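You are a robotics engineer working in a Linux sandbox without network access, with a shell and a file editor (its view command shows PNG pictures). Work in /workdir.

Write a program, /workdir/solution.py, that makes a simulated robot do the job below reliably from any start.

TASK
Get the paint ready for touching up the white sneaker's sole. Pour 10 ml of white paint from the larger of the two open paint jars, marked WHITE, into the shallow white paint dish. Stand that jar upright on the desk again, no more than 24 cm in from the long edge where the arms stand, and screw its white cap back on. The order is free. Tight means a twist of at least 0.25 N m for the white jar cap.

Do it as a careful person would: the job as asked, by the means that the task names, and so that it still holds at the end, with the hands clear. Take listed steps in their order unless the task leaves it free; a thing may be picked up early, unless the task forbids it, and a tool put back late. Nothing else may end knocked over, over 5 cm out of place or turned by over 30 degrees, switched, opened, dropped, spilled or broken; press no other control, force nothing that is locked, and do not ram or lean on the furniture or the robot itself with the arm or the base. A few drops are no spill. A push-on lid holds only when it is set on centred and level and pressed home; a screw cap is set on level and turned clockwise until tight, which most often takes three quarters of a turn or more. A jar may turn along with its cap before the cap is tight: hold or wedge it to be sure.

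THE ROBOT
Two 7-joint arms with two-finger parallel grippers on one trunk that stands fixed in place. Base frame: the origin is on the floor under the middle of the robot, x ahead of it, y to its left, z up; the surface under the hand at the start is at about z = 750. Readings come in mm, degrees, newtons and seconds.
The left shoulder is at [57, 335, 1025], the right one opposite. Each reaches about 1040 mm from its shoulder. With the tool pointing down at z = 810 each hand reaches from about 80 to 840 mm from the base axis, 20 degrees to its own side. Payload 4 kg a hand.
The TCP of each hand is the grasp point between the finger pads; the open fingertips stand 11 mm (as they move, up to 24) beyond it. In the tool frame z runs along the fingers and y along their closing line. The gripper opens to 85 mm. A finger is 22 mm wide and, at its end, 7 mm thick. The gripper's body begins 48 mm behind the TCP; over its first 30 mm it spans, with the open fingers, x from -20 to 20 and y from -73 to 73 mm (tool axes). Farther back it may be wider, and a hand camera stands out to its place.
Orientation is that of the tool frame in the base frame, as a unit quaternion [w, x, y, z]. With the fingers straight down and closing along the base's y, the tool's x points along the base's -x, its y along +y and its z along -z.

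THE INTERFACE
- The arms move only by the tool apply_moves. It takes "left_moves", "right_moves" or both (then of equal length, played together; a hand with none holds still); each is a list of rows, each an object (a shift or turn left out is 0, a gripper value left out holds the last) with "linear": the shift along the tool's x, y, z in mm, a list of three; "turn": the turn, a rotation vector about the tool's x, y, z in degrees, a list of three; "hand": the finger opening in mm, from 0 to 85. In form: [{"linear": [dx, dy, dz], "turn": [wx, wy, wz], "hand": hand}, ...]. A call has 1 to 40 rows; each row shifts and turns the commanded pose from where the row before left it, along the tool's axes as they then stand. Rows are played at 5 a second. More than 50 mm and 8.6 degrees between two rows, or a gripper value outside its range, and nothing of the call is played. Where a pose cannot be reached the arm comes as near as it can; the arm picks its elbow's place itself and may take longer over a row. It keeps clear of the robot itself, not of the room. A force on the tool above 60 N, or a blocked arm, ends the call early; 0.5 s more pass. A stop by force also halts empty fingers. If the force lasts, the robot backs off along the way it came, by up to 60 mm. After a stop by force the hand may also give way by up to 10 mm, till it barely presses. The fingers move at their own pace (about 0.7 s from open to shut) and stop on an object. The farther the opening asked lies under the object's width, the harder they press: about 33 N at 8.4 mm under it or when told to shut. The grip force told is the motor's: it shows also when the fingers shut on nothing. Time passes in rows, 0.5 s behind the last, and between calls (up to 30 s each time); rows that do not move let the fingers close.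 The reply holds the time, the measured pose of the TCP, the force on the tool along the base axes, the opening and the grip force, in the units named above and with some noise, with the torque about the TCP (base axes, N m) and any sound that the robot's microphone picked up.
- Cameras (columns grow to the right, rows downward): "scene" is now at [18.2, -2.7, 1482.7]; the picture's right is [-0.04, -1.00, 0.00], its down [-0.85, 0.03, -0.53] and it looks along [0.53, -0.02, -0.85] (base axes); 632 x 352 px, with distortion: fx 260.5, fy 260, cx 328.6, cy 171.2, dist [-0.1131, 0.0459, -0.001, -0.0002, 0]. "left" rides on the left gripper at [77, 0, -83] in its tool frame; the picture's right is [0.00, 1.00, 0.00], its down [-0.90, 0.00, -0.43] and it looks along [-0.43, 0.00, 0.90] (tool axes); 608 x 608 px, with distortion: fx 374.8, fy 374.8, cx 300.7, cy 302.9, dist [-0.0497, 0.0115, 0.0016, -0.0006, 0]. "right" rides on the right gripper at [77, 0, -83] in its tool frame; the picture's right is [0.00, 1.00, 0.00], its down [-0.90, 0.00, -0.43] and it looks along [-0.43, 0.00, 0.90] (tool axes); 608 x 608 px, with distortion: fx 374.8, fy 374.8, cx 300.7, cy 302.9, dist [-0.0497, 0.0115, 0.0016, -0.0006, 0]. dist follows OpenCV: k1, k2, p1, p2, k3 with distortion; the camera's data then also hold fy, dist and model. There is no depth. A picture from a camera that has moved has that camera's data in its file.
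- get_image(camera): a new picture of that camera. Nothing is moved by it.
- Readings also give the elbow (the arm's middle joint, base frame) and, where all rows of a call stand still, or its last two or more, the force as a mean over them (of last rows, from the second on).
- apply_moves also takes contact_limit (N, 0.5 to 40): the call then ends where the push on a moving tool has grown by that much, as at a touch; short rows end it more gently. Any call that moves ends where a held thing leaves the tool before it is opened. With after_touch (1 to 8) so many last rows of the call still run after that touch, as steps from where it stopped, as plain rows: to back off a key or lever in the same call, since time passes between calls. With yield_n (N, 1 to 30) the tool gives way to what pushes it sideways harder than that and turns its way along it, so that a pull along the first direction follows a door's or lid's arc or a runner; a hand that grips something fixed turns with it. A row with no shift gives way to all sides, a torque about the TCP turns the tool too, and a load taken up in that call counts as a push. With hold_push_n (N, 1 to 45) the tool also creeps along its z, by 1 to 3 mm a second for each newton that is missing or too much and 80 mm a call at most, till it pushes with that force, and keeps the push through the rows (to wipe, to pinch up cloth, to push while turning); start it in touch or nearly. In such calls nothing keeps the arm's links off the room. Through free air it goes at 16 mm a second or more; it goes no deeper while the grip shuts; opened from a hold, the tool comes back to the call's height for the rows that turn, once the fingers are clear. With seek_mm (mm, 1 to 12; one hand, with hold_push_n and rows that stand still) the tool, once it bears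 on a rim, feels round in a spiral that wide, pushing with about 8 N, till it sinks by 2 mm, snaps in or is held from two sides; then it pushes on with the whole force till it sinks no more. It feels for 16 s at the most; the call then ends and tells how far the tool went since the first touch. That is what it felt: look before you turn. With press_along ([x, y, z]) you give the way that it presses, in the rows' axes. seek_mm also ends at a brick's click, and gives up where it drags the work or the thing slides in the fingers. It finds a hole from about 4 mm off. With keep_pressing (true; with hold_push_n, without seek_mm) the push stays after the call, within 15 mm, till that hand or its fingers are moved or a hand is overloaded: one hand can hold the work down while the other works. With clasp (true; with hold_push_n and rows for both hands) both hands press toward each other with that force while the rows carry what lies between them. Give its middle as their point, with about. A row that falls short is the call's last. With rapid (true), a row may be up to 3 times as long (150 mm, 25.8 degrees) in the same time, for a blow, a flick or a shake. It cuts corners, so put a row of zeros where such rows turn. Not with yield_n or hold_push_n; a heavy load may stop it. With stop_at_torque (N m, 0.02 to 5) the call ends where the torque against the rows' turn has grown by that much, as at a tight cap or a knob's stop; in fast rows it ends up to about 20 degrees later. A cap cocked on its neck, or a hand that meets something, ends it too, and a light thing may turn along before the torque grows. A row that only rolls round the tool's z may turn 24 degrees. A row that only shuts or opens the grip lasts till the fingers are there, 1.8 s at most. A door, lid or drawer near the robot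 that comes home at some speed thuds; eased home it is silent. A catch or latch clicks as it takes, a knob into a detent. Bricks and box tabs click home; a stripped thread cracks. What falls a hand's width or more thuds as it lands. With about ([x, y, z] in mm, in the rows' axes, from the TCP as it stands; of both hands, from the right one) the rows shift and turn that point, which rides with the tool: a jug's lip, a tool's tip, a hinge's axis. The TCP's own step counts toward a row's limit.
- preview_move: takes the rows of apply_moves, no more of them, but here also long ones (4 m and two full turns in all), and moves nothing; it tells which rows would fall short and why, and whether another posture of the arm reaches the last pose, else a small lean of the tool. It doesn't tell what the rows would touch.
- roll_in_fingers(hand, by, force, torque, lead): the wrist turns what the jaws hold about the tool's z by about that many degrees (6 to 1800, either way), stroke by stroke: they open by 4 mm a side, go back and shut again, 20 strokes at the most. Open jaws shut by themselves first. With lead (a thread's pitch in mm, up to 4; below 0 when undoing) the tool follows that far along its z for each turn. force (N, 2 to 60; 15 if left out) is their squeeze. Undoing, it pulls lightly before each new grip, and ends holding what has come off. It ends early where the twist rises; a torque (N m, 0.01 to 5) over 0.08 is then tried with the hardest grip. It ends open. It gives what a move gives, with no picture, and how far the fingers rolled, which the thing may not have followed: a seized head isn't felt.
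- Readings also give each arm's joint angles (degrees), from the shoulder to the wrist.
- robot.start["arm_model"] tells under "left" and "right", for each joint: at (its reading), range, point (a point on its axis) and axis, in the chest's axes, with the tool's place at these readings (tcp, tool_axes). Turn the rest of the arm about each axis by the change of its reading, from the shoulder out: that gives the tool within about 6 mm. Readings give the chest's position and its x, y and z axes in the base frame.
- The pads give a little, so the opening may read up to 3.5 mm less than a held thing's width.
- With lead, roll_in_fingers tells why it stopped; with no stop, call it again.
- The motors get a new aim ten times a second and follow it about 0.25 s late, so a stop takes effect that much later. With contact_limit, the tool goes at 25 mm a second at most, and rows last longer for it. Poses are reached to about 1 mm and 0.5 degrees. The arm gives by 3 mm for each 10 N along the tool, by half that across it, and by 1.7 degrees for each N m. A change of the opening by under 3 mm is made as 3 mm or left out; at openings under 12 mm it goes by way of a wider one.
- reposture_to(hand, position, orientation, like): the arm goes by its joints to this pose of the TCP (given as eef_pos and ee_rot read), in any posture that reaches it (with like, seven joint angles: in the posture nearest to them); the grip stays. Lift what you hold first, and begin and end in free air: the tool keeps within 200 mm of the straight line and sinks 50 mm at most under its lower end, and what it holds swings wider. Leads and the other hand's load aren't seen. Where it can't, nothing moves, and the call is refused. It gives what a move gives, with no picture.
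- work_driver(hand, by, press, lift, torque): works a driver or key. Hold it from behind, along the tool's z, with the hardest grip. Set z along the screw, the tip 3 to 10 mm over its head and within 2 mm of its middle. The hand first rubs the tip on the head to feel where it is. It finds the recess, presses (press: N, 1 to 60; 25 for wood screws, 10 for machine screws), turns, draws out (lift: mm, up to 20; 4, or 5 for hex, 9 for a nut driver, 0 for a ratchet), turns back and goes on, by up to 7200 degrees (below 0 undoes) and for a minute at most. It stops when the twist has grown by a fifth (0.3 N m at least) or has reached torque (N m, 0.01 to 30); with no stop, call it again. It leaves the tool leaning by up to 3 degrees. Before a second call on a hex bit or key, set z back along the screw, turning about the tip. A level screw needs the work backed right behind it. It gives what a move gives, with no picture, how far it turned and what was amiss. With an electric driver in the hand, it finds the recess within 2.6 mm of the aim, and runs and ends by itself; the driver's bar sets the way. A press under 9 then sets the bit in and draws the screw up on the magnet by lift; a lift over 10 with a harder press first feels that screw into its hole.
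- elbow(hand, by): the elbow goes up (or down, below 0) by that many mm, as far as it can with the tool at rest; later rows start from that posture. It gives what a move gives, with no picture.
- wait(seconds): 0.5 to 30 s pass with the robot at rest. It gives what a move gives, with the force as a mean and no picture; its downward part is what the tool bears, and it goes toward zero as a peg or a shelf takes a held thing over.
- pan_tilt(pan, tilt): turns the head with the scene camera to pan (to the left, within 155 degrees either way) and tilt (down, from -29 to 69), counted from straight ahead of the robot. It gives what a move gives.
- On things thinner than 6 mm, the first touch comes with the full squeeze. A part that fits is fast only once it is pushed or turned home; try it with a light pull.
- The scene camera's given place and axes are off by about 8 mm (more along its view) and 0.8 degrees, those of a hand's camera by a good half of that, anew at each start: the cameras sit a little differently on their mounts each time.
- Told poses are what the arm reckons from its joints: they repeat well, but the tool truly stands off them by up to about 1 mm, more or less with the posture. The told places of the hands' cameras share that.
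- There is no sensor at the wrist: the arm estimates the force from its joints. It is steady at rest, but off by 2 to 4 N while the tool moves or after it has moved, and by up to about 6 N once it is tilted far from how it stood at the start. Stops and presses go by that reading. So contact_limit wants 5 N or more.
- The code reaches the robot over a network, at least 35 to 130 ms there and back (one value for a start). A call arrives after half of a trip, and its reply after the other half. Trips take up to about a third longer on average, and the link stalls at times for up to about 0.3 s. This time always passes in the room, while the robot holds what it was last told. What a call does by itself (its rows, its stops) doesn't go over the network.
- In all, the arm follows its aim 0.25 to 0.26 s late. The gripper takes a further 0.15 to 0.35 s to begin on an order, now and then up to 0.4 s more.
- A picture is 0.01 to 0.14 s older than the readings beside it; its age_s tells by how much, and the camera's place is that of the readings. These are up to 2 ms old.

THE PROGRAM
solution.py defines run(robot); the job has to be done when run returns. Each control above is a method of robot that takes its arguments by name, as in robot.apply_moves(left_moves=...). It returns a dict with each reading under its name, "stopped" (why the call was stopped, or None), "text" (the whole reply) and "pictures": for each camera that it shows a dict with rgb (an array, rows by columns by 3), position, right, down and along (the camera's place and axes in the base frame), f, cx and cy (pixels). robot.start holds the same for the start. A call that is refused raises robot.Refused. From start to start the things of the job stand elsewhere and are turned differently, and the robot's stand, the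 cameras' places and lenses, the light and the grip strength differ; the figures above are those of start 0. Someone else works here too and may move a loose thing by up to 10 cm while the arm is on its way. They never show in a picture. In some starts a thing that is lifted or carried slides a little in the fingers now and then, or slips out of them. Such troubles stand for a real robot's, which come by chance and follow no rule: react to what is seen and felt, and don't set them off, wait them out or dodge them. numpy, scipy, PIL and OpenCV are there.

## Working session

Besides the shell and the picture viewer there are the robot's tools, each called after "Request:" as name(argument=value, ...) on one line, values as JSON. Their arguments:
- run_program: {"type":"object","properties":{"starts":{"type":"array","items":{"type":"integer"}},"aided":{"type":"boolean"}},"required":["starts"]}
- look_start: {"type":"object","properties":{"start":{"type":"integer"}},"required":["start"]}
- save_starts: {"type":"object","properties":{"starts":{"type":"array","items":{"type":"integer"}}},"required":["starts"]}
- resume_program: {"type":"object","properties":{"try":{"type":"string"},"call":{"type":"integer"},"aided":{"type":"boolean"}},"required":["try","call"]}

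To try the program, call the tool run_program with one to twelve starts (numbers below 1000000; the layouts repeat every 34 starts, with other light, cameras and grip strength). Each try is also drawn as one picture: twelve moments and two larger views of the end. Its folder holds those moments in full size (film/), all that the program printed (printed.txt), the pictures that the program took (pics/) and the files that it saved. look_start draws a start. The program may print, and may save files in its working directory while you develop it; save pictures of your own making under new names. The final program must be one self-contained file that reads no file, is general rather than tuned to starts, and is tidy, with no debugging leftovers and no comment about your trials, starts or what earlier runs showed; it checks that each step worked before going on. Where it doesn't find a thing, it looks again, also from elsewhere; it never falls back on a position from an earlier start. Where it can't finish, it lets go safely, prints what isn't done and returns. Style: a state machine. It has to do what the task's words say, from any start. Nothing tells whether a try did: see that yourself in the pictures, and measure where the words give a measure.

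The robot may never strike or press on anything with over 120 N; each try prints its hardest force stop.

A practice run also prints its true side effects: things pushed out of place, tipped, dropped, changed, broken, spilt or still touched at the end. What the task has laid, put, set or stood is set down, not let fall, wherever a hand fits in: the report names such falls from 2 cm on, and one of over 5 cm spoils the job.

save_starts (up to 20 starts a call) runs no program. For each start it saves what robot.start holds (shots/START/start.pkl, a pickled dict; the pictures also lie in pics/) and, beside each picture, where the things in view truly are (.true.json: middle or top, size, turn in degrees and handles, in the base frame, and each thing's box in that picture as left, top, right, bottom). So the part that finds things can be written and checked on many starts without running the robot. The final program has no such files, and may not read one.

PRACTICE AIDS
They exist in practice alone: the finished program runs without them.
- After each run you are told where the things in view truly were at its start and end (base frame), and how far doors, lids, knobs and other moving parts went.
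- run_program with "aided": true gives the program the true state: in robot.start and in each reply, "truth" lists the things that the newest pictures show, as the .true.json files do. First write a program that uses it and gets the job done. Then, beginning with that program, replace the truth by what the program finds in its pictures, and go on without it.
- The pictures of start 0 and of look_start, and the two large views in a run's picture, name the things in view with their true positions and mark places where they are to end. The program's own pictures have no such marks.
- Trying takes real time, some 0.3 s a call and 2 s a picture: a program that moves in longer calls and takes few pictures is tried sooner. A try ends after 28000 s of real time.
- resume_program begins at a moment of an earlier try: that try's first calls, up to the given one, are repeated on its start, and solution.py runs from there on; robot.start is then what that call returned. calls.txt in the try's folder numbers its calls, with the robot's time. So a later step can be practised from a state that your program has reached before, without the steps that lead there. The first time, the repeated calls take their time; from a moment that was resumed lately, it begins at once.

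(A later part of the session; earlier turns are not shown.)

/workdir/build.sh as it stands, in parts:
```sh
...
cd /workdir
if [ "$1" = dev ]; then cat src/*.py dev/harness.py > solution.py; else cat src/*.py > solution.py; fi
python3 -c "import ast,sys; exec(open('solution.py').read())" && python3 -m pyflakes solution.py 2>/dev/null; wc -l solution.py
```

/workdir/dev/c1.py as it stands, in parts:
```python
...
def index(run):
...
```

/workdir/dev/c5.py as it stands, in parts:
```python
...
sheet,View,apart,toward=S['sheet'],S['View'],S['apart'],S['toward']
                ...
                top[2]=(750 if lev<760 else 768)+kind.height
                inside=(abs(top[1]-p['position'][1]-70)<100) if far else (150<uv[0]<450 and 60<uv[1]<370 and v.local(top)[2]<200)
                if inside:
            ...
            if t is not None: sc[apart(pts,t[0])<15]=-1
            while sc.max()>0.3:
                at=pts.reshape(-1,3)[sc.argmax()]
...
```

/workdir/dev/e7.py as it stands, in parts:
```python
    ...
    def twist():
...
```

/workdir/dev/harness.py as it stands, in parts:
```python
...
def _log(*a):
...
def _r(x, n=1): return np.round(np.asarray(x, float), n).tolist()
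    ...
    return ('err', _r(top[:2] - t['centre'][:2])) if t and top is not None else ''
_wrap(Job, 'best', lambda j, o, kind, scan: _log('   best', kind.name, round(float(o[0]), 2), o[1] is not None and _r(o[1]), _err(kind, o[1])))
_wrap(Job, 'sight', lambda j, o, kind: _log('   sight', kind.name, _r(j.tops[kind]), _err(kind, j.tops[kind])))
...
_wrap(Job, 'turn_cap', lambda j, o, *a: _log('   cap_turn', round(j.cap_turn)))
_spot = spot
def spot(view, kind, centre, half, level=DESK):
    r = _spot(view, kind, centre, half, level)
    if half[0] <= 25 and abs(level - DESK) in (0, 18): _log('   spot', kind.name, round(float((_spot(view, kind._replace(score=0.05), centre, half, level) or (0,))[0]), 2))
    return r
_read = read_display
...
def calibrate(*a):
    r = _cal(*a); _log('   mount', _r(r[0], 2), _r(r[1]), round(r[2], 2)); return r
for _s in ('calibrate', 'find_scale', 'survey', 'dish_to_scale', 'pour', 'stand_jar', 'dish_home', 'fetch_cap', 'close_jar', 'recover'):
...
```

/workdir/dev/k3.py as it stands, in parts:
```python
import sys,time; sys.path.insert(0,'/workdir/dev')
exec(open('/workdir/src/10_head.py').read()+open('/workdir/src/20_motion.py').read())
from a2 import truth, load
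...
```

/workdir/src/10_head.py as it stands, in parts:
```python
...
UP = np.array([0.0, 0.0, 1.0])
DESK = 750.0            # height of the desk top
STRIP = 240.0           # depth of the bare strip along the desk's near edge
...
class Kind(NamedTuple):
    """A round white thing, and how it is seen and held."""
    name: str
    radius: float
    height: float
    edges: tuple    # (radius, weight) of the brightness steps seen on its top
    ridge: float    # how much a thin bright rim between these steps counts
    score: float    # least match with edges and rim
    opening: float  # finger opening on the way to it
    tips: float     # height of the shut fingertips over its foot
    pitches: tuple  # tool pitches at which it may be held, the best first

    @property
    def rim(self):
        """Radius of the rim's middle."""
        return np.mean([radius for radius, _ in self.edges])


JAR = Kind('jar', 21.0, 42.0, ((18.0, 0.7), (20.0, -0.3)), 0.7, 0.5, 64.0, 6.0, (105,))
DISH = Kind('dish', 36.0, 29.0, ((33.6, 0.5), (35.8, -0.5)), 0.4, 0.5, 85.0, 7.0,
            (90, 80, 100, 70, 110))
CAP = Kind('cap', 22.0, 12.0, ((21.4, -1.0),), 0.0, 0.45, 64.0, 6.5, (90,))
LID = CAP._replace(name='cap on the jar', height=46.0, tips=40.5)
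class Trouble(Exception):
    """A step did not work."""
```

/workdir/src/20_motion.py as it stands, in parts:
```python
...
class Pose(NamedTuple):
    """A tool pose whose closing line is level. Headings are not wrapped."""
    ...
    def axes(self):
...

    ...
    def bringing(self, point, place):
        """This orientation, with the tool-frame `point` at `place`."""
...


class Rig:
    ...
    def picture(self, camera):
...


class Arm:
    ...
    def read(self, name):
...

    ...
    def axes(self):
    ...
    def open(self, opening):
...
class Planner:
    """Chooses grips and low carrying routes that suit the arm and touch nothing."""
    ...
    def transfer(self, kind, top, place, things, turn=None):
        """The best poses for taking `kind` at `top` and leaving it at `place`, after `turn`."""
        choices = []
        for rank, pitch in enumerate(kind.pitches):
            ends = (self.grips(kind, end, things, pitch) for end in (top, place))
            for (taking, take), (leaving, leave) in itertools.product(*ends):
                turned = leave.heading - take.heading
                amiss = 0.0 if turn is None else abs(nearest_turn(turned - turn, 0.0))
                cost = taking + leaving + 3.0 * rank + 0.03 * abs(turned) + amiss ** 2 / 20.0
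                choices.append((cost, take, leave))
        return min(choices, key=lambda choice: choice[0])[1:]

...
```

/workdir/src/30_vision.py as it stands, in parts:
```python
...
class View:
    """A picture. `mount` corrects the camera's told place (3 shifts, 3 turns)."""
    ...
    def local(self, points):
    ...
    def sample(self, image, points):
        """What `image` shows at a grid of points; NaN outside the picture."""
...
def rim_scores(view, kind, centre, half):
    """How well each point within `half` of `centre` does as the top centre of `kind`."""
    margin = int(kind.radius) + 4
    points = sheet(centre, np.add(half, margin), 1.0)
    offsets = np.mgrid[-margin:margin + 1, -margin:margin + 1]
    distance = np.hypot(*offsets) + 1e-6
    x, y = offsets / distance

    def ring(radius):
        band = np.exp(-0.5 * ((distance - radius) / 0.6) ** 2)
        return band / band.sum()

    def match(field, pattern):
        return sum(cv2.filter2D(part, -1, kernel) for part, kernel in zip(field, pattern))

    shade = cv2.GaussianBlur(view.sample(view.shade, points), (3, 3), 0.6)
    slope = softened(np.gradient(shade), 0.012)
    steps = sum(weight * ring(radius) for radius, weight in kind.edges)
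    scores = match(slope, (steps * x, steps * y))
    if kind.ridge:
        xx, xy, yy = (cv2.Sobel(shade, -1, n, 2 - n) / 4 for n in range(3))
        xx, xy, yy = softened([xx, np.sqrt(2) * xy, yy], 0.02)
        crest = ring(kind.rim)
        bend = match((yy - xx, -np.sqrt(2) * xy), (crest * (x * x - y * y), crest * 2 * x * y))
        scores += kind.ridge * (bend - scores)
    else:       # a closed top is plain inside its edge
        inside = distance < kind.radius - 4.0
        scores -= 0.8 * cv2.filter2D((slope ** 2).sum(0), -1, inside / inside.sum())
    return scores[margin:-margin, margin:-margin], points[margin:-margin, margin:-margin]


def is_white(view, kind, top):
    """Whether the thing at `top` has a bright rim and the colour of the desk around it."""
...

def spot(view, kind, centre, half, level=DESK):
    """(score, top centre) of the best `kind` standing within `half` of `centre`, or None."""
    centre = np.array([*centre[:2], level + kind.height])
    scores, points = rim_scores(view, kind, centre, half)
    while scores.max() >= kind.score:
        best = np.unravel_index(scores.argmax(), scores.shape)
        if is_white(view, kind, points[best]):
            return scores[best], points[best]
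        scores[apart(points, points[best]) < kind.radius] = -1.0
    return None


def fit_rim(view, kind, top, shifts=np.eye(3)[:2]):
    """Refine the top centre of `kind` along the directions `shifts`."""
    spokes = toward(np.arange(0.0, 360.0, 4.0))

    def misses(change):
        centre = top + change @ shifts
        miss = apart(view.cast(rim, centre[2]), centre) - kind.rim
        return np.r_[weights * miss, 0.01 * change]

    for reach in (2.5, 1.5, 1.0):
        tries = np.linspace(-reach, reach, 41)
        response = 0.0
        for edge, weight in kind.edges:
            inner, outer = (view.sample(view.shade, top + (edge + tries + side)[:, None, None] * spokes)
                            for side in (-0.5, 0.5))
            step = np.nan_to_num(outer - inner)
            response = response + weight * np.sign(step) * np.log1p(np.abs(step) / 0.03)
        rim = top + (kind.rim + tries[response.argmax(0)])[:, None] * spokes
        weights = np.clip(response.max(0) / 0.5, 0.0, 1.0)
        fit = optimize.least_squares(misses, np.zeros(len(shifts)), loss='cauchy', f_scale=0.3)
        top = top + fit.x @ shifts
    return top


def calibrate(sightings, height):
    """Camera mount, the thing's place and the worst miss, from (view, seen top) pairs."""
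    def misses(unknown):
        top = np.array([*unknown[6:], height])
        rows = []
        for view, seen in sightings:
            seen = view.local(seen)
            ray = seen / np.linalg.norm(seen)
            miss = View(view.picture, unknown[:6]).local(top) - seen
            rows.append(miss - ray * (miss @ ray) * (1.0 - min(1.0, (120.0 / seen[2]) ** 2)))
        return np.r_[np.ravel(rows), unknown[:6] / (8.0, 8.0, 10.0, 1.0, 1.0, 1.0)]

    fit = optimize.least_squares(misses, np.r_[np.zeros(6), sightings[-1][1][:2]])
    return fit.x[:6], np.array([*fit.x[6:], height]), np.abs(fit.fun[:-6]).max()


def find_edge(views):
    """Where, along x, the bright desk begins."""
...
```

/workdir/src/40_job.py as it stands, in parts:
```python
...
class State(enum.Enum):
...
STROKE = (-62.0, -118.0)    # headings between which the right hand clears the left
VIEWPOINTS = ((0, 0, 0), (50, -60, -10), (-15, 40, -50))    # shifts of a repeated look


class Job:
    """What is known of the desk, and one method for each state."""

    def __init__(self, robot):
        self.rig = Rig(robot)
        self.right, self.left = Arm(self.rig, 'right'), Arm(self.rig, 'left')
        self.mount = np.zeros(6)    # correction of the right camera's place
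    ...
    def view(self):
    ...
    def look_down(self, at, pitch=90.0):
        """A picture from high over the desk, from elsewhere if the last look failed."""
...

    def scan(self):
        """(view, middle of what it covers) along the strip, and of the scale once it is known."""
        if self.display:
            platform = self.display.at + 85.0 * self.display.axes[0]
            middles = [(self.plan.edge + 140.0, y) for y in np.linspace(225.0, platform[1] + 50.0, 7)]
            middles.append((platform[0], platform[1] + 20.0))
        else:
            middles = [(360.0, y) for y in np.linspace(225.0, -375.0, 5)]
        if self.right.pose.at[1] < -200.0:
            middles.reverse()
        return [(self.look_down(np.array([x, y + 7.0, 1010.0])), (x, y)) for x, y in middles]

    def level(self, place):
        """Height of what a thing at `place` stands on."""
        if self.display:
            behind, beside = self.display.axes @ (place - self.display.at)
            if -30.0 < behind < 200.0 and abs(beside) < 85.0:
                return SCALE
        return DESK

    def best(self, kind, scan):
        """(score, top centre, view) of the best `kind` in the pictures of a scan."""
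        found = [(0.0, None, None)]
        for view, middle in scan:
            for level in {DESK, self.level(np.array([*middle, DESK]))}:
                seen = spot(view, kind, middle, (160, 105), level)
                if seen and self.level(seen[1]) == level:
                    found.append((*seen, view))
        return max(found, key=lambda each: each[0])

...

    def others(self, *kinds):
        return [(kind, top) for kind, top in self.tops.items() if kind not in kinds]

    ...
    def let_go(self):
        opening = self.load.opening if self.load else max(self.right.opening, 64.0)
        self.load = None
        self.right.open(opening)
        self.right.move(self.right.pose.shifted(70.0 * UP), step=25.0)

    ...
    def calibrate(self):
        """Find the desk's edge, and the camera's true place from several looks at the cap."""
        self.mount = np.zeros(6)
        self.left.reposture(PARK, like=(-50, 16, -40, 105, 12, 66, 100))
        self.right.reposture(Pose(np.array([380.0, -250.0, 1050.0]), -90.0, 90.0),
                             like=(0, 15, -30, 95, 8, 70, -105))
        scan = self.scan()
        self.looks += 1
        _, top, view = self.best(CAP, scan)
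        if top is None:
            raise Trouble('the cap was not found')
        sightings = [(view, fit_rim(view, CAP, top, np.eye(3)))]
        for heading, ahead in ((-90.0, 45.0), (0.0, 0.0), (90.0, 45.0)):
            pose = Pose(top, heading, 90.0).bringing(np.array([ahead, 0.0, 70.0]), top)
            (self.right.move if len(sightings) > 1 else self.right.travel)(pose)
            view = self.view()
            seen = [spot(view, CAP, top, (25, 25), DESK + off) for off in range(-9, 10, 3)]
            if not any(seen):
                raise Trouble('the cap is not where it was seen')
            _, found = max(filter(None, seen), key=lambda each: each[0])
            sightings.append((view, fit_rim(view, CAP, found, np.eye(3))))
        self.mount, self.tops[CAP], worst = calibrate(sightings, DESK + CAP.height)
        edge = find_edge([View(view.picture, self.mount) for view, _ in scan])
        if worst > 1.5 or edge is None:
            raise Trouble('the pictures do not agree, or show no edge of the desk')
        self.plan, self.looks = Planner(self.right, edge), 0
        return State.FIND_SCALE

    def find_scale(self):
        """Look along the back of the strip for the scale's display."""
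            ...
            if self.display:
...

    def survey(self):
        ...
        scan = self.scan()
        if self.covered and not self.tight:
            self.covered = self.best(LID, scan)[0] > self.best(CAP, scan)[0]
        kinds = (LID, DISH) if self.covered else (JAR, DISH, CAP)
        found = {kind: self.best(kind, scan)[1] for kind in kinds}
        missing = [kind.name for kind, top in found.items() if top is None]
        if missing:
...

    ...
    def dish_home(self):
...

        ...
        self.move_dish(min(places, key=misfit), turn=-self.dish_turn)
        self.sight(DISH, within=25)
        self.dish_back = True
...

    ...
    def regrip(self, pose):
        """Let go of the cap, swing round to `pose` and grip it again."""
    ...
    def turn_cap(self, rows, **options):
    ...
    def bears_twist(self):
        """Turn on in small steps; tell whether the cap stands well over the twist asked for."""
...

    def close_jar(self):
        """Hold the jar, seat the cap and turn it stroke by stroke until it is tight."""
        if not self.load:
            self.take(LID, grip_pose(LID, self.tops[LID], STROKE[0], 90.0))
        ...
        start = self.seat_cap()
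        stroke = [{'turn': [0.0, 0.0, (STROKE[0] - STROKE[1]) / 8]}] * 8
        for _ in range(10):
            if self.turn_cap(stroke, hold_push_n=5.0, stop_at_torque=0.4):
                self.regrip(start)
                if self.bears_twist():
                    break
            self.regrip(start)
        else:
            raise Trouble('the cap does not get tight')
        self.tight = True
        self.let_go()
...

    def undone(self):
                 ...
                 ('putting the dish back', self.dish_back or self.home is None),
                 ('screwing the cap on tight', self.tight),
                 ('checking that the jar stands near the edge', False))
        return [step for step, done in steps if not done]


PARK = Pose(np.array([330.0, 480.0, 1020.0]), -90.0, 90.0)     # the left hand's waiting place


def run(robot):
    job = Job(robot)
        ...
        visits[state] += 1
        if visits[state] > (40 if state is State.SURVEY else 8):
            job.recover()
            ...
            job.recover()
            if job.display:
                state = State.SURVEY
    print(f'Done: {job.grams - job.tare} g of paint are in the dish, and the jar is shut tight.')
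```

```bash
cd /workdir; python3 - <<'E'
p='src/30_vision.py'; s=open(p).read()
s=s.replace('''    shade = cv2.GaussianBlur(view.sample(view.shade, points), (3, 3), 0.6)
''','''    shade = cv2.GaussianBlur(view.shade, (0, 0), 0.4 * view.picture['f'] / view.local(centre)[2])
    shade = cv2.GaussianBlur(view.sample(shade, points), (3, 3), 0.5)
''')
open(p,'w').write(s)
p='dev/c5.py'; s=open(p).read()
s=s.replace("            while sc.max()>0.3:","            if name!='dish' and 'dish' in d['truth']: sc[apart(pts,d['truth']['dish'][0])<40]=-1\n            while sc.max()>0.3:")
s=s.replace("inside=(abs(top[1]-p['position'][1]-70)<100) if far","inside=(abs(top[1]-p['position'][1]-70)<100 and abs(top[0]-p['position'][0])<170) if far")
open(p,'w').write(s)
E
cd dev; python3 c5.py 013 2>&1 | cut -c1-250
```

```text
('cap', 'false') 245 [(0.67, '0130', 22, [762.0, -605.0]), (0.66, '01324', 305, [700.0, -697.0]), (0.65, '01324', 276, [701.0, -696.0]), (0.64, '01324', 22, [700.0, -697.0])]
('cap', 'far') 58 score [0.85 0.87 0.96] ptp [0.1  0.14] rim [0.01 0.05] [(0.85, '0130', 40, 'survey'), (0.85, '0130', 84, 'survey'), (0.86, '0130', 36, 'survey')]
('cap', 'near') 22 score [0.52 0.61 0.9 ] ptp [0.13 0.16] rim [0.03 0.06] [(0.52, '0130', 16, 'calibrate'), (0.57, '0138', 16, 'calibrate'), (0.61, '01324', 16, 'calibrate')]
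('cap on the jar', 'false') 309 [(0.79, '0137', 98, [540.0, -716.0]), (0.79, '0137', 42, [538.0, -715.0]), (0.78, '0137', 71, [539.0, -715.0]), (0.78, '0130', 265, [598.0, -664.0])]
('cap on the jar', 'far') 5 score [0.85 0.86 0.91] ptp [0.08 0.1 ] rim [0.03 0.05] [(0.85, '0130', 255, 'survey'), (0.88, '0130', 253, 'survey'), (0.91, '01333', 264, 'survey')]
('dish', 'false') 28 [(0.49, '0137', 6, [512.0, -260.0]), (0.44, '0138', 6, [509.0, -260.0]), (0.41, '0130', 257, [559.0, -215.0]), (0.4, '01324', 6, [510.0, -316.0])]
('dish', 'far') 55 score [0.66 0.71 0.77] ptp [0.1  0.16] rim [-0.07 -0.02] [(0.66, '01333', 175, 'survey'), (0.68, '01333', 30, 'survey'), (0.69, '01333', 6, 'calibrate')]
('dish', 'near') 30 score [0.04 0.48 0.7 ] ptp [0.06 0.14] rim [-0.08 -0.06] [(0.04, '0137', 38, 'dish_to_scale'), (0.04, '0130', 38, 'dish_to_scale'), (0.46, '01324', 158, 'pour')]
('jar', 'false') 154 [(0.46, '01324', 48, [500.0, 127.0]), (0.46, '01324', 12, [502.0, 127.0]), (0.45, '01324', 291, [500.0, 126.0]), (0.44, '01324', 262, [500.0, 127.0])]
('jar', 'far') 54 score [0.52 0.6  0.72] ptp [0.05 0.1 ] rim [-0.14 -0.09] [(0.52, '01312', 61, 'survey'), (0.55, '01312', 8, 'calibrate'), (0.56, '01312', 34, 'survey')]
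('jar', 'near') 14 score [0.47 0.55 0.66] ptp [0.08 0.16] rim [-0.11 -0.07] [(0.47, '01333', 220, 'fetch_cap'), (0.53, '01312', 271, 'fetch_cap'), (0.57, '0138', 67, 'pour')]
```

```bash
cd /workdir; python3 - <<'E'
p='src/30_vision.py'; s=open(p).read()
s=s.replace('''    else:       # a closed top is plain inside its edge
        inside = distance < kind.radius - 4.0
        scores -= 0.8 * cv2.filter2D((slope ** 2).sum(0), -1, inside / inside.sum())
''','''    else:       # a closed top is plain inside its edge, and does not fade out as glare does
        inside, halo = distance < kind.radius - 4.0, ring(kind.radius + 4.0)
        scores -= 0.8 * cv2.filter2D((slope ** 2).sum(0), -1, inside / inside.sum())
        scores -= np.maximum(0.0, -0.3 - match(slope, (halo * x, halo * y)))
''').replace("margin = int(kind.radius) + 4","margin = int(kind.radius) + 6")
open(p,'w').write(s)
E
cd dev; python3 c5.py 013 2>&1 | cut -c1-250 | head -5
```

```text
('cap', 'false') 203 [(0.58, '0138', 107, [707.0, -643.0]), (0.57, '0137', 266, [480.0, -502.0]), (0.55, '0130', 255, [338.0, 94.0]), (0.54, '0130', 42, [607.0, -44.0])]
('cap', 'far') 58 score [0.85 0.87 0.96] ptp [0.1  0.14] rim [0.01 0.05] [(0.85, '0130', 40, 'survey'), (0.85, '0130', 84, 'survey'), (0.86, '0130', 36, 'survey')]
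('cap', 'near') 22 score [0.52 0.61 0.9 ] ptp [0.13 0.16] rim [0.03 0.06] [(0.52, '0130', 16, 'calibrate'), (0.57, '0138', 16, 'calibrate'), (0.61, '01324', 16, 'calibrate')]
('cap on the jar', 'false') 271 [(0.74, '0130', 160, [594.0, -294.0]), (0.72, '0130', 259, [594.0, -293.0]), (0.72, '0130', 46, [594.0, -294.0]), (0.69, '0130', 78, [593.0, -293.0])]
('cap on the jar', 'far') 5 score [0.85 0.86 0.91] ptp [0.08 0.1 ] rim [0.03 0.05] [(0.85, '0130', 255, 'survey'), (0.88, '0130', 253, 'survey'), (0.91, '01333', 264, 'survey')]
```

```bash
cd /workdir; python3 - <<'E'
def sub(p,*pairs):
    s=open(p).read()
    for a,b in pairs:
        assert s.count(a)==1,(p,a,s.count(a))
        s=s.replace(a,b)
    open(p,'w').write(s)
sub('src/10_head.py',
 ("0.4, 0.5, 85.0","0.4, 0.55, 85.0"),("0.0, 0.45, 64.0","0.0, 0.65, 64.0"),
 ("least match with edges and rim","least match with edges and rim, when seen from afar"))
s=open('src/30_vision.py').read()
a=s.index('def spot('); b=s.index('def fit_rim(')
s=s[:a]+'''def spots(view, kind, centre, half, level, least):
    """(score, top centre) of each `kind` that stands on `level` within `half` of `centre`."""
    centre = np.array([*centre[:2], level + kind.height])
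    scores, points = rim_scores(view, kind, centre, half)
    found = []
    while scores.max() >= least:
        best = np.unravel_index(scores.argmax(), scores.shape)
        if is_white(view, kind, points[best]):
            found.append((scores[best], points[best]))
        scores[apart(points, points[best]) < kind.radius] = -1.0
    return found


def spot_near(view, kind, top, rises=(0.0,)):
    """Top centre of the `kind` that a close look shows near `top`, or None."""
    found = [each for rise in rises for each in
             spots(view, kind, top, (30, 30), top[2] - kind.height + rise, 0.6 * kind.score)]
    return max(found, key=lambda each: each[0], default=(0.0, None))[1]


'''+s[b:]
open('src/30_vision.py','w').write(s)
sub('src/20_motion.py',
 ("cost = taking + leaving + 3.0 * rank + 0.03 * abs(turned) + amiss ** 2 / 20.0",
  "cost = taking + leaving + 3.0 * rank + 0.03 * abs(turned) + min(amiss, 25.0) ** 2 / 40.0"))
s=open('src/40_job.py').read()
a=s.index('    def best('); b=s.index('    def others(')
s=s[:a]+'''    def best(self, kind, scan, dish=None):
        """(rank, top centre, view) of the best `kind` in a scan. Paint in `dish` is no cap."""
        found = [(-np.inf, None, None)]
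        for view, middle in scan:
            for level in {DESK, self.level(middle)}:
                for score, top in spots(view, kind, middle, (190, 105), level, kind.score):
                    beyond = max(0.0, top[0] - self.plan.edge - STRIP) if level == DESK else 0.0
                    if self.level(top) == level and (dish is None or apart(top, dish) > 40.0):
                        found.append((score - 0.003 * beyond, top, view))
        return max(found, key=lambda each: each[0])

    def sight(self, kind, within=15.0):
        """Measure from close by where `kind` is, which must be near where it was seen."""
        view = self.view()
        top = spot_near(view, kind, self.tops[kind])
        if top is None or apart(top, self.tops[kind]) > within:
            self.looks += 1
            raise Trouble(f'the {kind.name} is not where it was seen')
        self.tops[kind] = fit_rim(view, kind, top)

'''+s[b:]
a=s.index('    def scan('); b=s.index('    def level(')
s=s[:a]+'''    def scan(self):
        """(view, middle of what it covers) along the strip, and of the scale once it is known."""
        if self.display:
            platform = self.display.at + 85.0 * self.display.axes[0]
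            places = [(self.plan.edge + 155.0, y) for y in np.linspace(225.0, platform[1] + 50.0, 7)]
            places.append((platform[0], platform[1] + 20.0))
        else:
            places = [(380.0, y) for y in np.linspace(225.0, -375.0, 5)]
        if self.right.pose.at[1] < -200.0:
            places.reverse()
        return [(self.look_down(np.array([x, y + 7.0, 1010.0])), np.array([x, y, DESK]))
                for x, y in places]

'''+s[b:]
a=s.index('        scan = self.scan()\n        self.looks += 1'); b=s.index('    def find_scale(')
s=s[:a]+'''        scan = self.scan()
        self.looks += 1
        self.plan = Planner(self.right, find_edge([view for view, _ in scan]))
        _, top, view = self.best(CAP, scan, self.best(DISH, scan)[1])
        if top is None:
            raise Trouble('the cap was not found')
        sightings = [(view, fit_rim(view, CAP, top, np.eye(3)))]
        for heading, ahead in ((-90.0, 45.0), (0.0, 0.0), (90.0, 45.0)):
            pose = Pose(top, heading, 90.0).bringing(np.array([ahead, 0.0, 70.0]), top)
            (self.right.move if len(sightings) > 1 else self.right.travel)(pose)
            view = self.view()
            seen = spot_near(view, CAP, top, rises=range(-9, 10, 3))
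            if seen is None:
                raise Trouble('the cap is not where it was seen')
            sightings.append((view, fit_rim(view, CAP, seen, np.eye(3))))
        self.mount, worst = calibrate(sightings, DESK + CAP.height)
        if worst > 1.5:
            raise Trouble('the looks at the cap do not agree')
        self.plan.edge = find_edge([View(view.picture, self.mount) for view, _ in scan])
        self.looks = 0
        return State.FIND_SCALE

'''+s[b:]
open('src/40_job.py','w').write(s)
sub('src/30_vision.py',
 ("Camera mount, the thing's place and the worst miss, from (view, seen top) pairs.","Camera mount and worst miss, from (view, seen top) pairs of one thing's top at `height`."),
 ("return fit.x[:6], np.array([*fit.x[6:], height]), np.abs(fit.fun[:-6]).max()","return fit.x[:6], np.abs(fit.fun[:-6]).max()"),
 ("""< 0.15:
        return None""","""< 0.15:
        raise Trouble('the edge of the desk was not found')"""))
sub('src/40_job.py',
 ("else max(self.right.opening, 64.0)","else float(np.clip(self.right.opening, 64.0, 85.0))"),
 ("""        if self.covered and not self.tight:
            self.covered = self.best(LID, scan)[0] > self.best(CAP, scan)[0]
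        kinds = (LID, DISH) if self.covered else (JAR, DISH, CAP)
        found = {kind: self.best(kind, scan)[1] for kind in kinds}
""","""        dish = self.best(DISH, scan)[1]
        if self.covered and not self.tight:
            self.covered = self.best(LID, scan, dish)[0] > self.best(CAP, scan, dish)[0]
        kinds = (LID,) if self.covered else (JAR, CAP)
        found = {DISH: dish, **{kind: self.best(kind, scan, dish)[1] for kind in kinds}}
"""),
 ("within=25)","within=30.0)"),
 ("""    def close_jar(self):
        \"\"\"Hold the jar, seat the cap and turn it stroke by stroke until it is tight.\"\"\"
""","""    def screw_on(self, start):
        \"\"\"Turn the cap, stroke by stroke from `start`, until it bears the twist.\"\"\"
        for _ in range(10):
            if self.turn_cap(stroke(*STROKE), hold_push_n=5.0, stop_at_torque=0.4):
                self.regrip(start)
                if self.bears_twist():
                    return
            self.regrip(start)
        raise Trouble('the cap does not get tight')

    def screw_off(self, start):
        \"\"\"Turn the cap back until it lies loose on the neck.\"\"\"
        for _ in range(int(self.cap_turn / (STROKE[0] - STROKE[1])) + 2):
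            self.regrip(start._replace(heading=STROKE[1]))
            self.turn_cap(stroke(*STROKE[::-1]), hold_push_n=2.0)
        self.cap_turn = 0.0

    def close_jar(self):
        \"\"\"Hold the jar, seat the cap and screw it on.\"\"\"
"""),
 ("""        stroke = [{'turn': [0.0, 0.0, (STROKE[0] - STROKE[1]) / 8]}] * 8
        for _ in range(10):
            if self.turn_cap(stroke, hold_push_n=5.0, stop_at_torque=0.4):
                self.regrip(start)
                if self.bears_twist():
                    break
            self.regrip(start)
        else:
            raise Trouble('the cap does not get tight')
""","""        self.screw_on(start)
        if self.cap_turn < 150.0:
            self.screw_off(start)
            raise Trouble('the cap jammed early, so it sat askew')
"""),
 ("""PARK = Pose(np.array([330.0, 480.0, 1020.0]), -90.0, 90.0)     # the left hand's waiting place


""",""),
 ("""# shifts of a repeated look

""","""# shifts of a repeated look
PARK = Pose(np.array([330.0, 480.0, 1020.0]), -90.0, 90.0)  # where the left hand waits


def stroke(first, last):
    \"\"\"Rows that roll a hand that points down from one heading to another.\"\"\"
    return [{'turn': [0.0, 0.0, (first - last) / 8]}] * 8

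"""),
 ("""                 ('screwing the cap on tight', self.tight),
                 ('checking that the jar stands near the edge', False))
        return [step for step, done in steps if not done]""","""                 ('screwing the cap on tight', self.tight))
        return [step for step, done in steps if not done] + ['seeing the shut jar stand near the edge']"""),
 ("if visits[state] > (40 if state is State.SURVEY else 8):","if visits[state] > (40 if state is State.SURVEY else 10):"),
 ("""            if job.display:
                state = State.SURVEY
""","""            if state is State.POUR and not job.poured:
                state = State.FIND_SCALE
            elif job.display:
                state = State.SURVEY
"""))
sub('dev/harness.py',
 ("lambda j, o, kind, scan: _log","lambda j, o, kind, *a: _log"),
 ("_r(r[1]), round(r[2], 2))","round(r[1], 2))"),
 ("""_spot = spot
def spot(view, kind, centre, half, level=DESK):
    r = _spot(view, kind, centre, half, level)
    if half[0] <= 25 and abs(level - DESK) in (0, 18): _log('   spot', kind.name, round(float((_spot(view, kind._replace(score=0.05), centre, half, level) or (0,))[0]), 2))
    return r""","""_spot = spot_near
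def spot_near(view, kind, top, rises=(0.0,)):
    _log('   spot', kind.name, round(float(max(rim_scores(view, kind, top + r * UP, (30, 30))[0].max() for r in rises)), 2))
    return _spot(view, kind, top, rises)"""))
E
./build.sh dev; cat dev/mock.py | head -120
```

```text
1213 solution.py
import sys, pickle, glob, time
import numpy as np
from a2 import truth
G={}
for f in sorted(glob.glob('/workdir/src/*.py')): exec(compile(open(f).read(), f, 'exec'), G)
globals().update({k:v for k,v in G.items() if not k.startswith('__') and k!='run'})
class Mock:
    class Refused(Exception): pass
    def __init__(s, n, p=0.0, seed=0):
        T=truth(n); s.edge=T['edge']; s.yd=T['cap'][1]-205; s.rng=np.random.default_rng(seed); s.p=p
        s.th={'jar':np.array([*T['jar'][:2],792.]),'dish':np.array([*T['dish'][:2],779.]),'cap':np.array([*T['cap'][:2],762.])}; s.home=s.th['dish'].copy()
        s.start=pickle.load(open(f'../shots/{n}/start.pkl','rb')); s.t=0; s.pics=0
        s.at={k:np.array(s.start[k+'_eef_pos']) for k in ('left','right')}; s.A={k:tool_axes(180,90) for k in s.at}; s.h={'left':-180.,'right':180.}; s.w={k:85. for k in s.at}; s.f={k:0 for k in s.at}
        s.held=None; s.poured=0; s.turn=0; s.warn=set(); s.dishturn=0; s.span=[999,0]; s.j7=[0,0]
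    def reply(s, stopped=None):
        r={'stopped':stopped,'time':s.t,'chest position':[0,0,1025]}
        for k in s.at:
            az=np.degrees(np.arctan2(s.at[k][1]-(335 if k=='left' else -335),s.at[k][0]-60))
            r.update({k+'_eef_pos':s.at[k],k+'_ee_rot':np.roll(Rotation.from_matrix(s.A[k]).as_quat(),1),k+'_gripper_width':s.w[k],k+'_grasp_force':s.f[k],k+'_joint angles':[0]*6+[(s.h[k]-az)*(1 if k=='right' else -1)],k+'_ft_torque':[0,0,0.8*(s.turn>275)]})
        return r
    def reposture_to(s,hand,position,orientation,like):
        s.at[hand]=np.array(position); s.A[hand]=Rotation.from_quat(np.roll(orientation,-1)).as_matrix(); s.h[hand]=np.degrees(np.arctan2(s.A[hand][0,1],-s.A[hand][1,1])); s.t+=3; return s.reply()
    def get_image(s,camera):
        s.pics+=1; A=s.A['right']
        return {'pictures':{'right':dict(position=s.at['right']+A@[77,0,-83],right=A@[0,1,0],down=A@[-.904,0,-.428],along=A@[-.428,0,.904])}}
    def level(s,p): return 768 if abs(p[0]-s.edge-380)<110 and abs(p[1]-s.yd+675)<85 else 750
    def release(s):
        n=s.held; s.held=None
        if n is None: return
        H={'jar':42,'dish':29,'cap':12}[n]; z=s.level(s.th[n])+H
        if n=='cap' and apart(s.th[n],s.th['jar'])<5: z=796
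        if s.th[n][2]-z>20: s.warn.add(f'fall {n} {s.th[n][2]-z:.0f}')
        s.th[n][2]=z
    def apply_moves(s,left_moves=None,right_moves=None,**o):
        k='left' if left_moves else 'right'; rows=left_moves or right_moves; assert 1<=len(rows)<=40; s.t+=0.6
        for r in rows:
            s.t+=0.2; L=np.array(r.get('linear',[0,0,0.])); W=np.array(r.get('turn',[0,0,0.])); assert np.linalg.norm(L)<=50 and np.linalg.norm(W)<=8.6,(L,W)
            s.at[k]=s.at[k]+s.A[k]@L; s.A[k]=s.A[k]@Rotation.from_rotvec(W,degrees=True).as_matrix(); h=nearest_turn(np.degrees(np.arctan2(s.A[k][0,1],-s.A[k][1,1])),s.h[k]); d=h-s.h[k]; s.h[k]=h
            if k=='right':
                sp=np.linalg.norm(s.at[k]-309.5*s.A[k][:,2]-[60,-335,1025]); s.span=[min(s.span[0],sp),max(s.span[1],sp)]; sp>740 and s.warn.add(f"far {np.round(s.at[k],-1)} {round(s.h[k],-1)} {s.held}")
                j=h-np.degrees(np.arctan2(s.at[k][1]+335,s.at[k][0]-60)); s.j7=[min(s.j7[0],j),max(s.j7[1],j)]
                if s.held:
                    s.th[s.held]=s.at[k]+s.A[k]@s.inside
                    if s.held=='dish': s.dishturn+=d
                    if s.held=='cap' and apart(s.th['cap'],s.th['jar'])<3 and s.th['cap'][2]<799:
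                        s.turn-=d
                        if s.turn>260 and 'stop_at_torque' in o: return s.reply('torque')
                    if s.held=='jar':
                        tilt=np.degrees(np.arccos(np.clip((s.A[k]@s.up)[2],-1,1))); s.poured+=max(0,0.85*(tilt-46)-s.poured)*0.08
                    for n,p in s.th.items():
                        R={'jar':21,'dish':36,'cap':22}
                        if n!=s.held and apart(p,s.th[s.held])<R[n]+R[s.held]+5 and s.th[s.held][2]-{'jar':42,'dish':29,'cap':12}[s.held]<p[2] and {n,s.held}!={'cap','jar'} and s.level(p)==750: s.warn.add(f'hit {n}')
                    if np.linalg.norm(L)>8 and s.rng.random()<s.p:
                        if s.rng.random()<0.3 and s.th[s.held][2]<815: s.release(); s.w[k]=0; return s.reply('left')
                        s.w[k]-=1
            if 'hand' in r:
                if r['hand']>0:
                    s.w[k]=r['hand']; s.f[k]=0
                    if k=='right': s.release()
                else:
                    s.w[k]=0; s.f[k]=28
                    for n,p in s.th.items():
                        if apart(p,s.at[k])<15 and (k=='right' or n=='jar') and s.at[k][2]-p[2]<20:
                            s.w[k]={'jar':41,'dish':71,'cap':43.5}[n]
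                            if k=='right': s.held=n; s.inside=s.A[k].T@(p-s.at[k]); s.up=s.A[k].T@UP
        return s.reply()
def go(n,p=0.0,seed=0,quiet=True):
    m=Mock(n,p,seed)
    def spot(view,kind,c,half,level=750.):
        t=m.th['cap' if kind is LID else kind.name]
        if kind is JAR and apart(t,m.th['cap'])<5: return None
        l=view.local(t)
        if abs(t[2]-level-kind.height)<4 and np.all(np.abs(t[:2]-c[:2])<=half) and np.all(np.abs(l[:2])<0.8*l[2]-kind.radius): return 0.9,t.copy()
    G.update(spot=spot,fit_rim=lambda v,k,t,*a:t,find_edge=lambda v:m.edge,calibrate=lambda s,h:(np.zeros(6),s[-1][1],0.3),
      read_display=lambda v,near,half,hs: Display(np.array([m.edge+294,m.yd-675,768.]),0,int(round(18+m.poured))) if abs(near[1]-m.yd+675)<half[1] else None)
    out=[]; G['print']=lambda *a: out.append(' '.join(a))
    t0=time.time(); G['run'](m)
    print(n,f'sim {m.t:.0f}s pics {m.pics} cpu {time.time()-t0:.1f} poured {m.poured:.1f} jar',np.round(m.th['jar'][:2]-[m.edge,0]),'dish off',round(apart(m.th['dish'],m.home)),round(nearest_turn(m.dishturn,0)),'cap',round(m.turn),'span',np.round(m.span),'j7',np.round(m.j7),m.warn or '',len(out)-1,out[-1][:12] if quiet else out)
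if __name__=='__main__':
    p=float(sys.argv[1])
    for n in map(int,sys.argv[2:]) if len(sys.argv)>2 else range(34): go(n,p,n,len(sys.argv)<=2)
```

```bash
cd /workdir; python3 - <<'E'
p='dev/mock.py'; s=open(p).read()
s=s.replace("def spot(view,kind,c,half,level=750.):","def spots(view,kind,c,half,level,least):").replace("<5: return None\n        l=","<5: return []\n        l=").replace("return 0.9,t.copy()","return [(0.9,t.copy())]\n        return []").replace("spot=spot,","spots=spots,").replace("(np.zeros(6),s[-1][1],0.3)","(np.zeros(6),0.3)")
open(p,'w').write(s)
E
cd dev; python3 mock.py 0.01 | cut -c1-170 | awk '{print $1,$3,$9,$10,$11,$12,$13,$15,$16,$17,$NF,$(NF-1),$(NF-2),$(NF-3),$(NF-4),$(NF-5)}' | head -40
```

```text
0 310s 11.9 jar [110. 70.] dish 0 0 cap o g 12 Done: 1 87.]
1 364s 11.9 jar [ 70. 220.] off 0 0 o g 12 Done: 2 134.]
2 359s 11.9 jar [ 70. 220.] off 0 0 o g 12 Done: 2 113.]
3 342s 11.9 jar [ 70. 170.] off 0 0 o g 12 Done: 2 54.]
4 323s 11.9 jar [ 70. 170.] off 0 0 o g 12 Done: 1 133.]
5 406s 11.9 jar [ 70. 220.] off 0 0 o g 12 Done: 4 89.]
6 363s 11.9 jar [ 70. 170.] off 0 0 o g 12 Done: 2 130.]
7 374s 11.9 jar [ 70. 220.] off 0 0 o g 12 Done: 3 84.]
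8 289s 11.9 jar [ 70. 220.] off 0 0 o g 12 Done: 0 124.]
9 351s 11.9 jar [ 70. 170.] off 0 0 o g 12 Done: 2 86.]
10 281s 11.9 jar [ 70. 220.] off 0 0 o g 12 Done: 0 103.]
11 283s 11.9 jar [ 70. 170.] off 0 0 o g 12 Done: 0 79.]
12 477s 11.9 jar [110. 70.] dish 0 5 cap o g 12 Done: 5 48'}
13 436s 11.9 jar [130. 220.] dish 0 0 cap o g 12 Done: 4 78.]
14 403s 11.9 jar [ 70. 220.] off 0 0 o g 12 Done: 3 135.]
15 291s 11.9 jar [ 70. 170.] off 0 0 o g 12 Done: 0 122.]
16 316s 11.9 jar [110. 70.] dish 0 0 cap o g 12 Done: 1 89.]
17 482s 11.9 jar [130. 220.] dish 0 0 cap o g 12 Done: 5 109.]
18 350s 11.9 jar [ 70. 170.] off 0 0 o g 12 Done: 2 122.]
19 270s 11.9 jar [ 70. 220.] off 0 0 o g 12 Done: 0 33.]
20 316s 11.9 jar [ 70. 170.] off 0 0 o g 12 Done: 1 97.]
21 355s 11.9 jar [110. 70.] dish 0 0 cap o g 12 Done: 3 36'}
22 278s 11.9 jar [ 70. 220.] off 0 0 o g 12 Done: 0 83.]
23 294s 11.9 jar [ 70. 170.] off 0 0 o g 12 Done: 0 138.]
24 282s 11.9 jar [ 70. 170.] off 0 0 o g 12 Done: 0 115.]
25 359s 11.9 jar [ 70. 170.] off 0 -4 o g 12 Done: 3 37.]
26 335s 11.9 jar [ 70. 220.] off 0 0 o g 12 Done: 2 37.]
27 385s 11.9 jar [110. 70.] dish 0 0 cap o g 12 Done: 3 128.]
28 280s 11.9 jar [ 70. 220.] off 0 0 o g 12 Done: 0 82.]
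29 391s 11.9 jar [110. 70.] dish 0 0 cap o g 12 Done: 2 128.]
30 278s 11.9 jar [ 70. 170.] off 0 0 o g 12 Done: 0 86.]
31 311s 11.9 jar [ 70. 220.] off 0 0 o g 12 Done: 1 100.]
32 355s 11.9 jar [110. 70.] dish 0 0 cap o g 12 Done: 2 106.]
33 276s 11.9 jar [110. 70.] dish 0 0 cap o g 12 Done: 0 73.]
```

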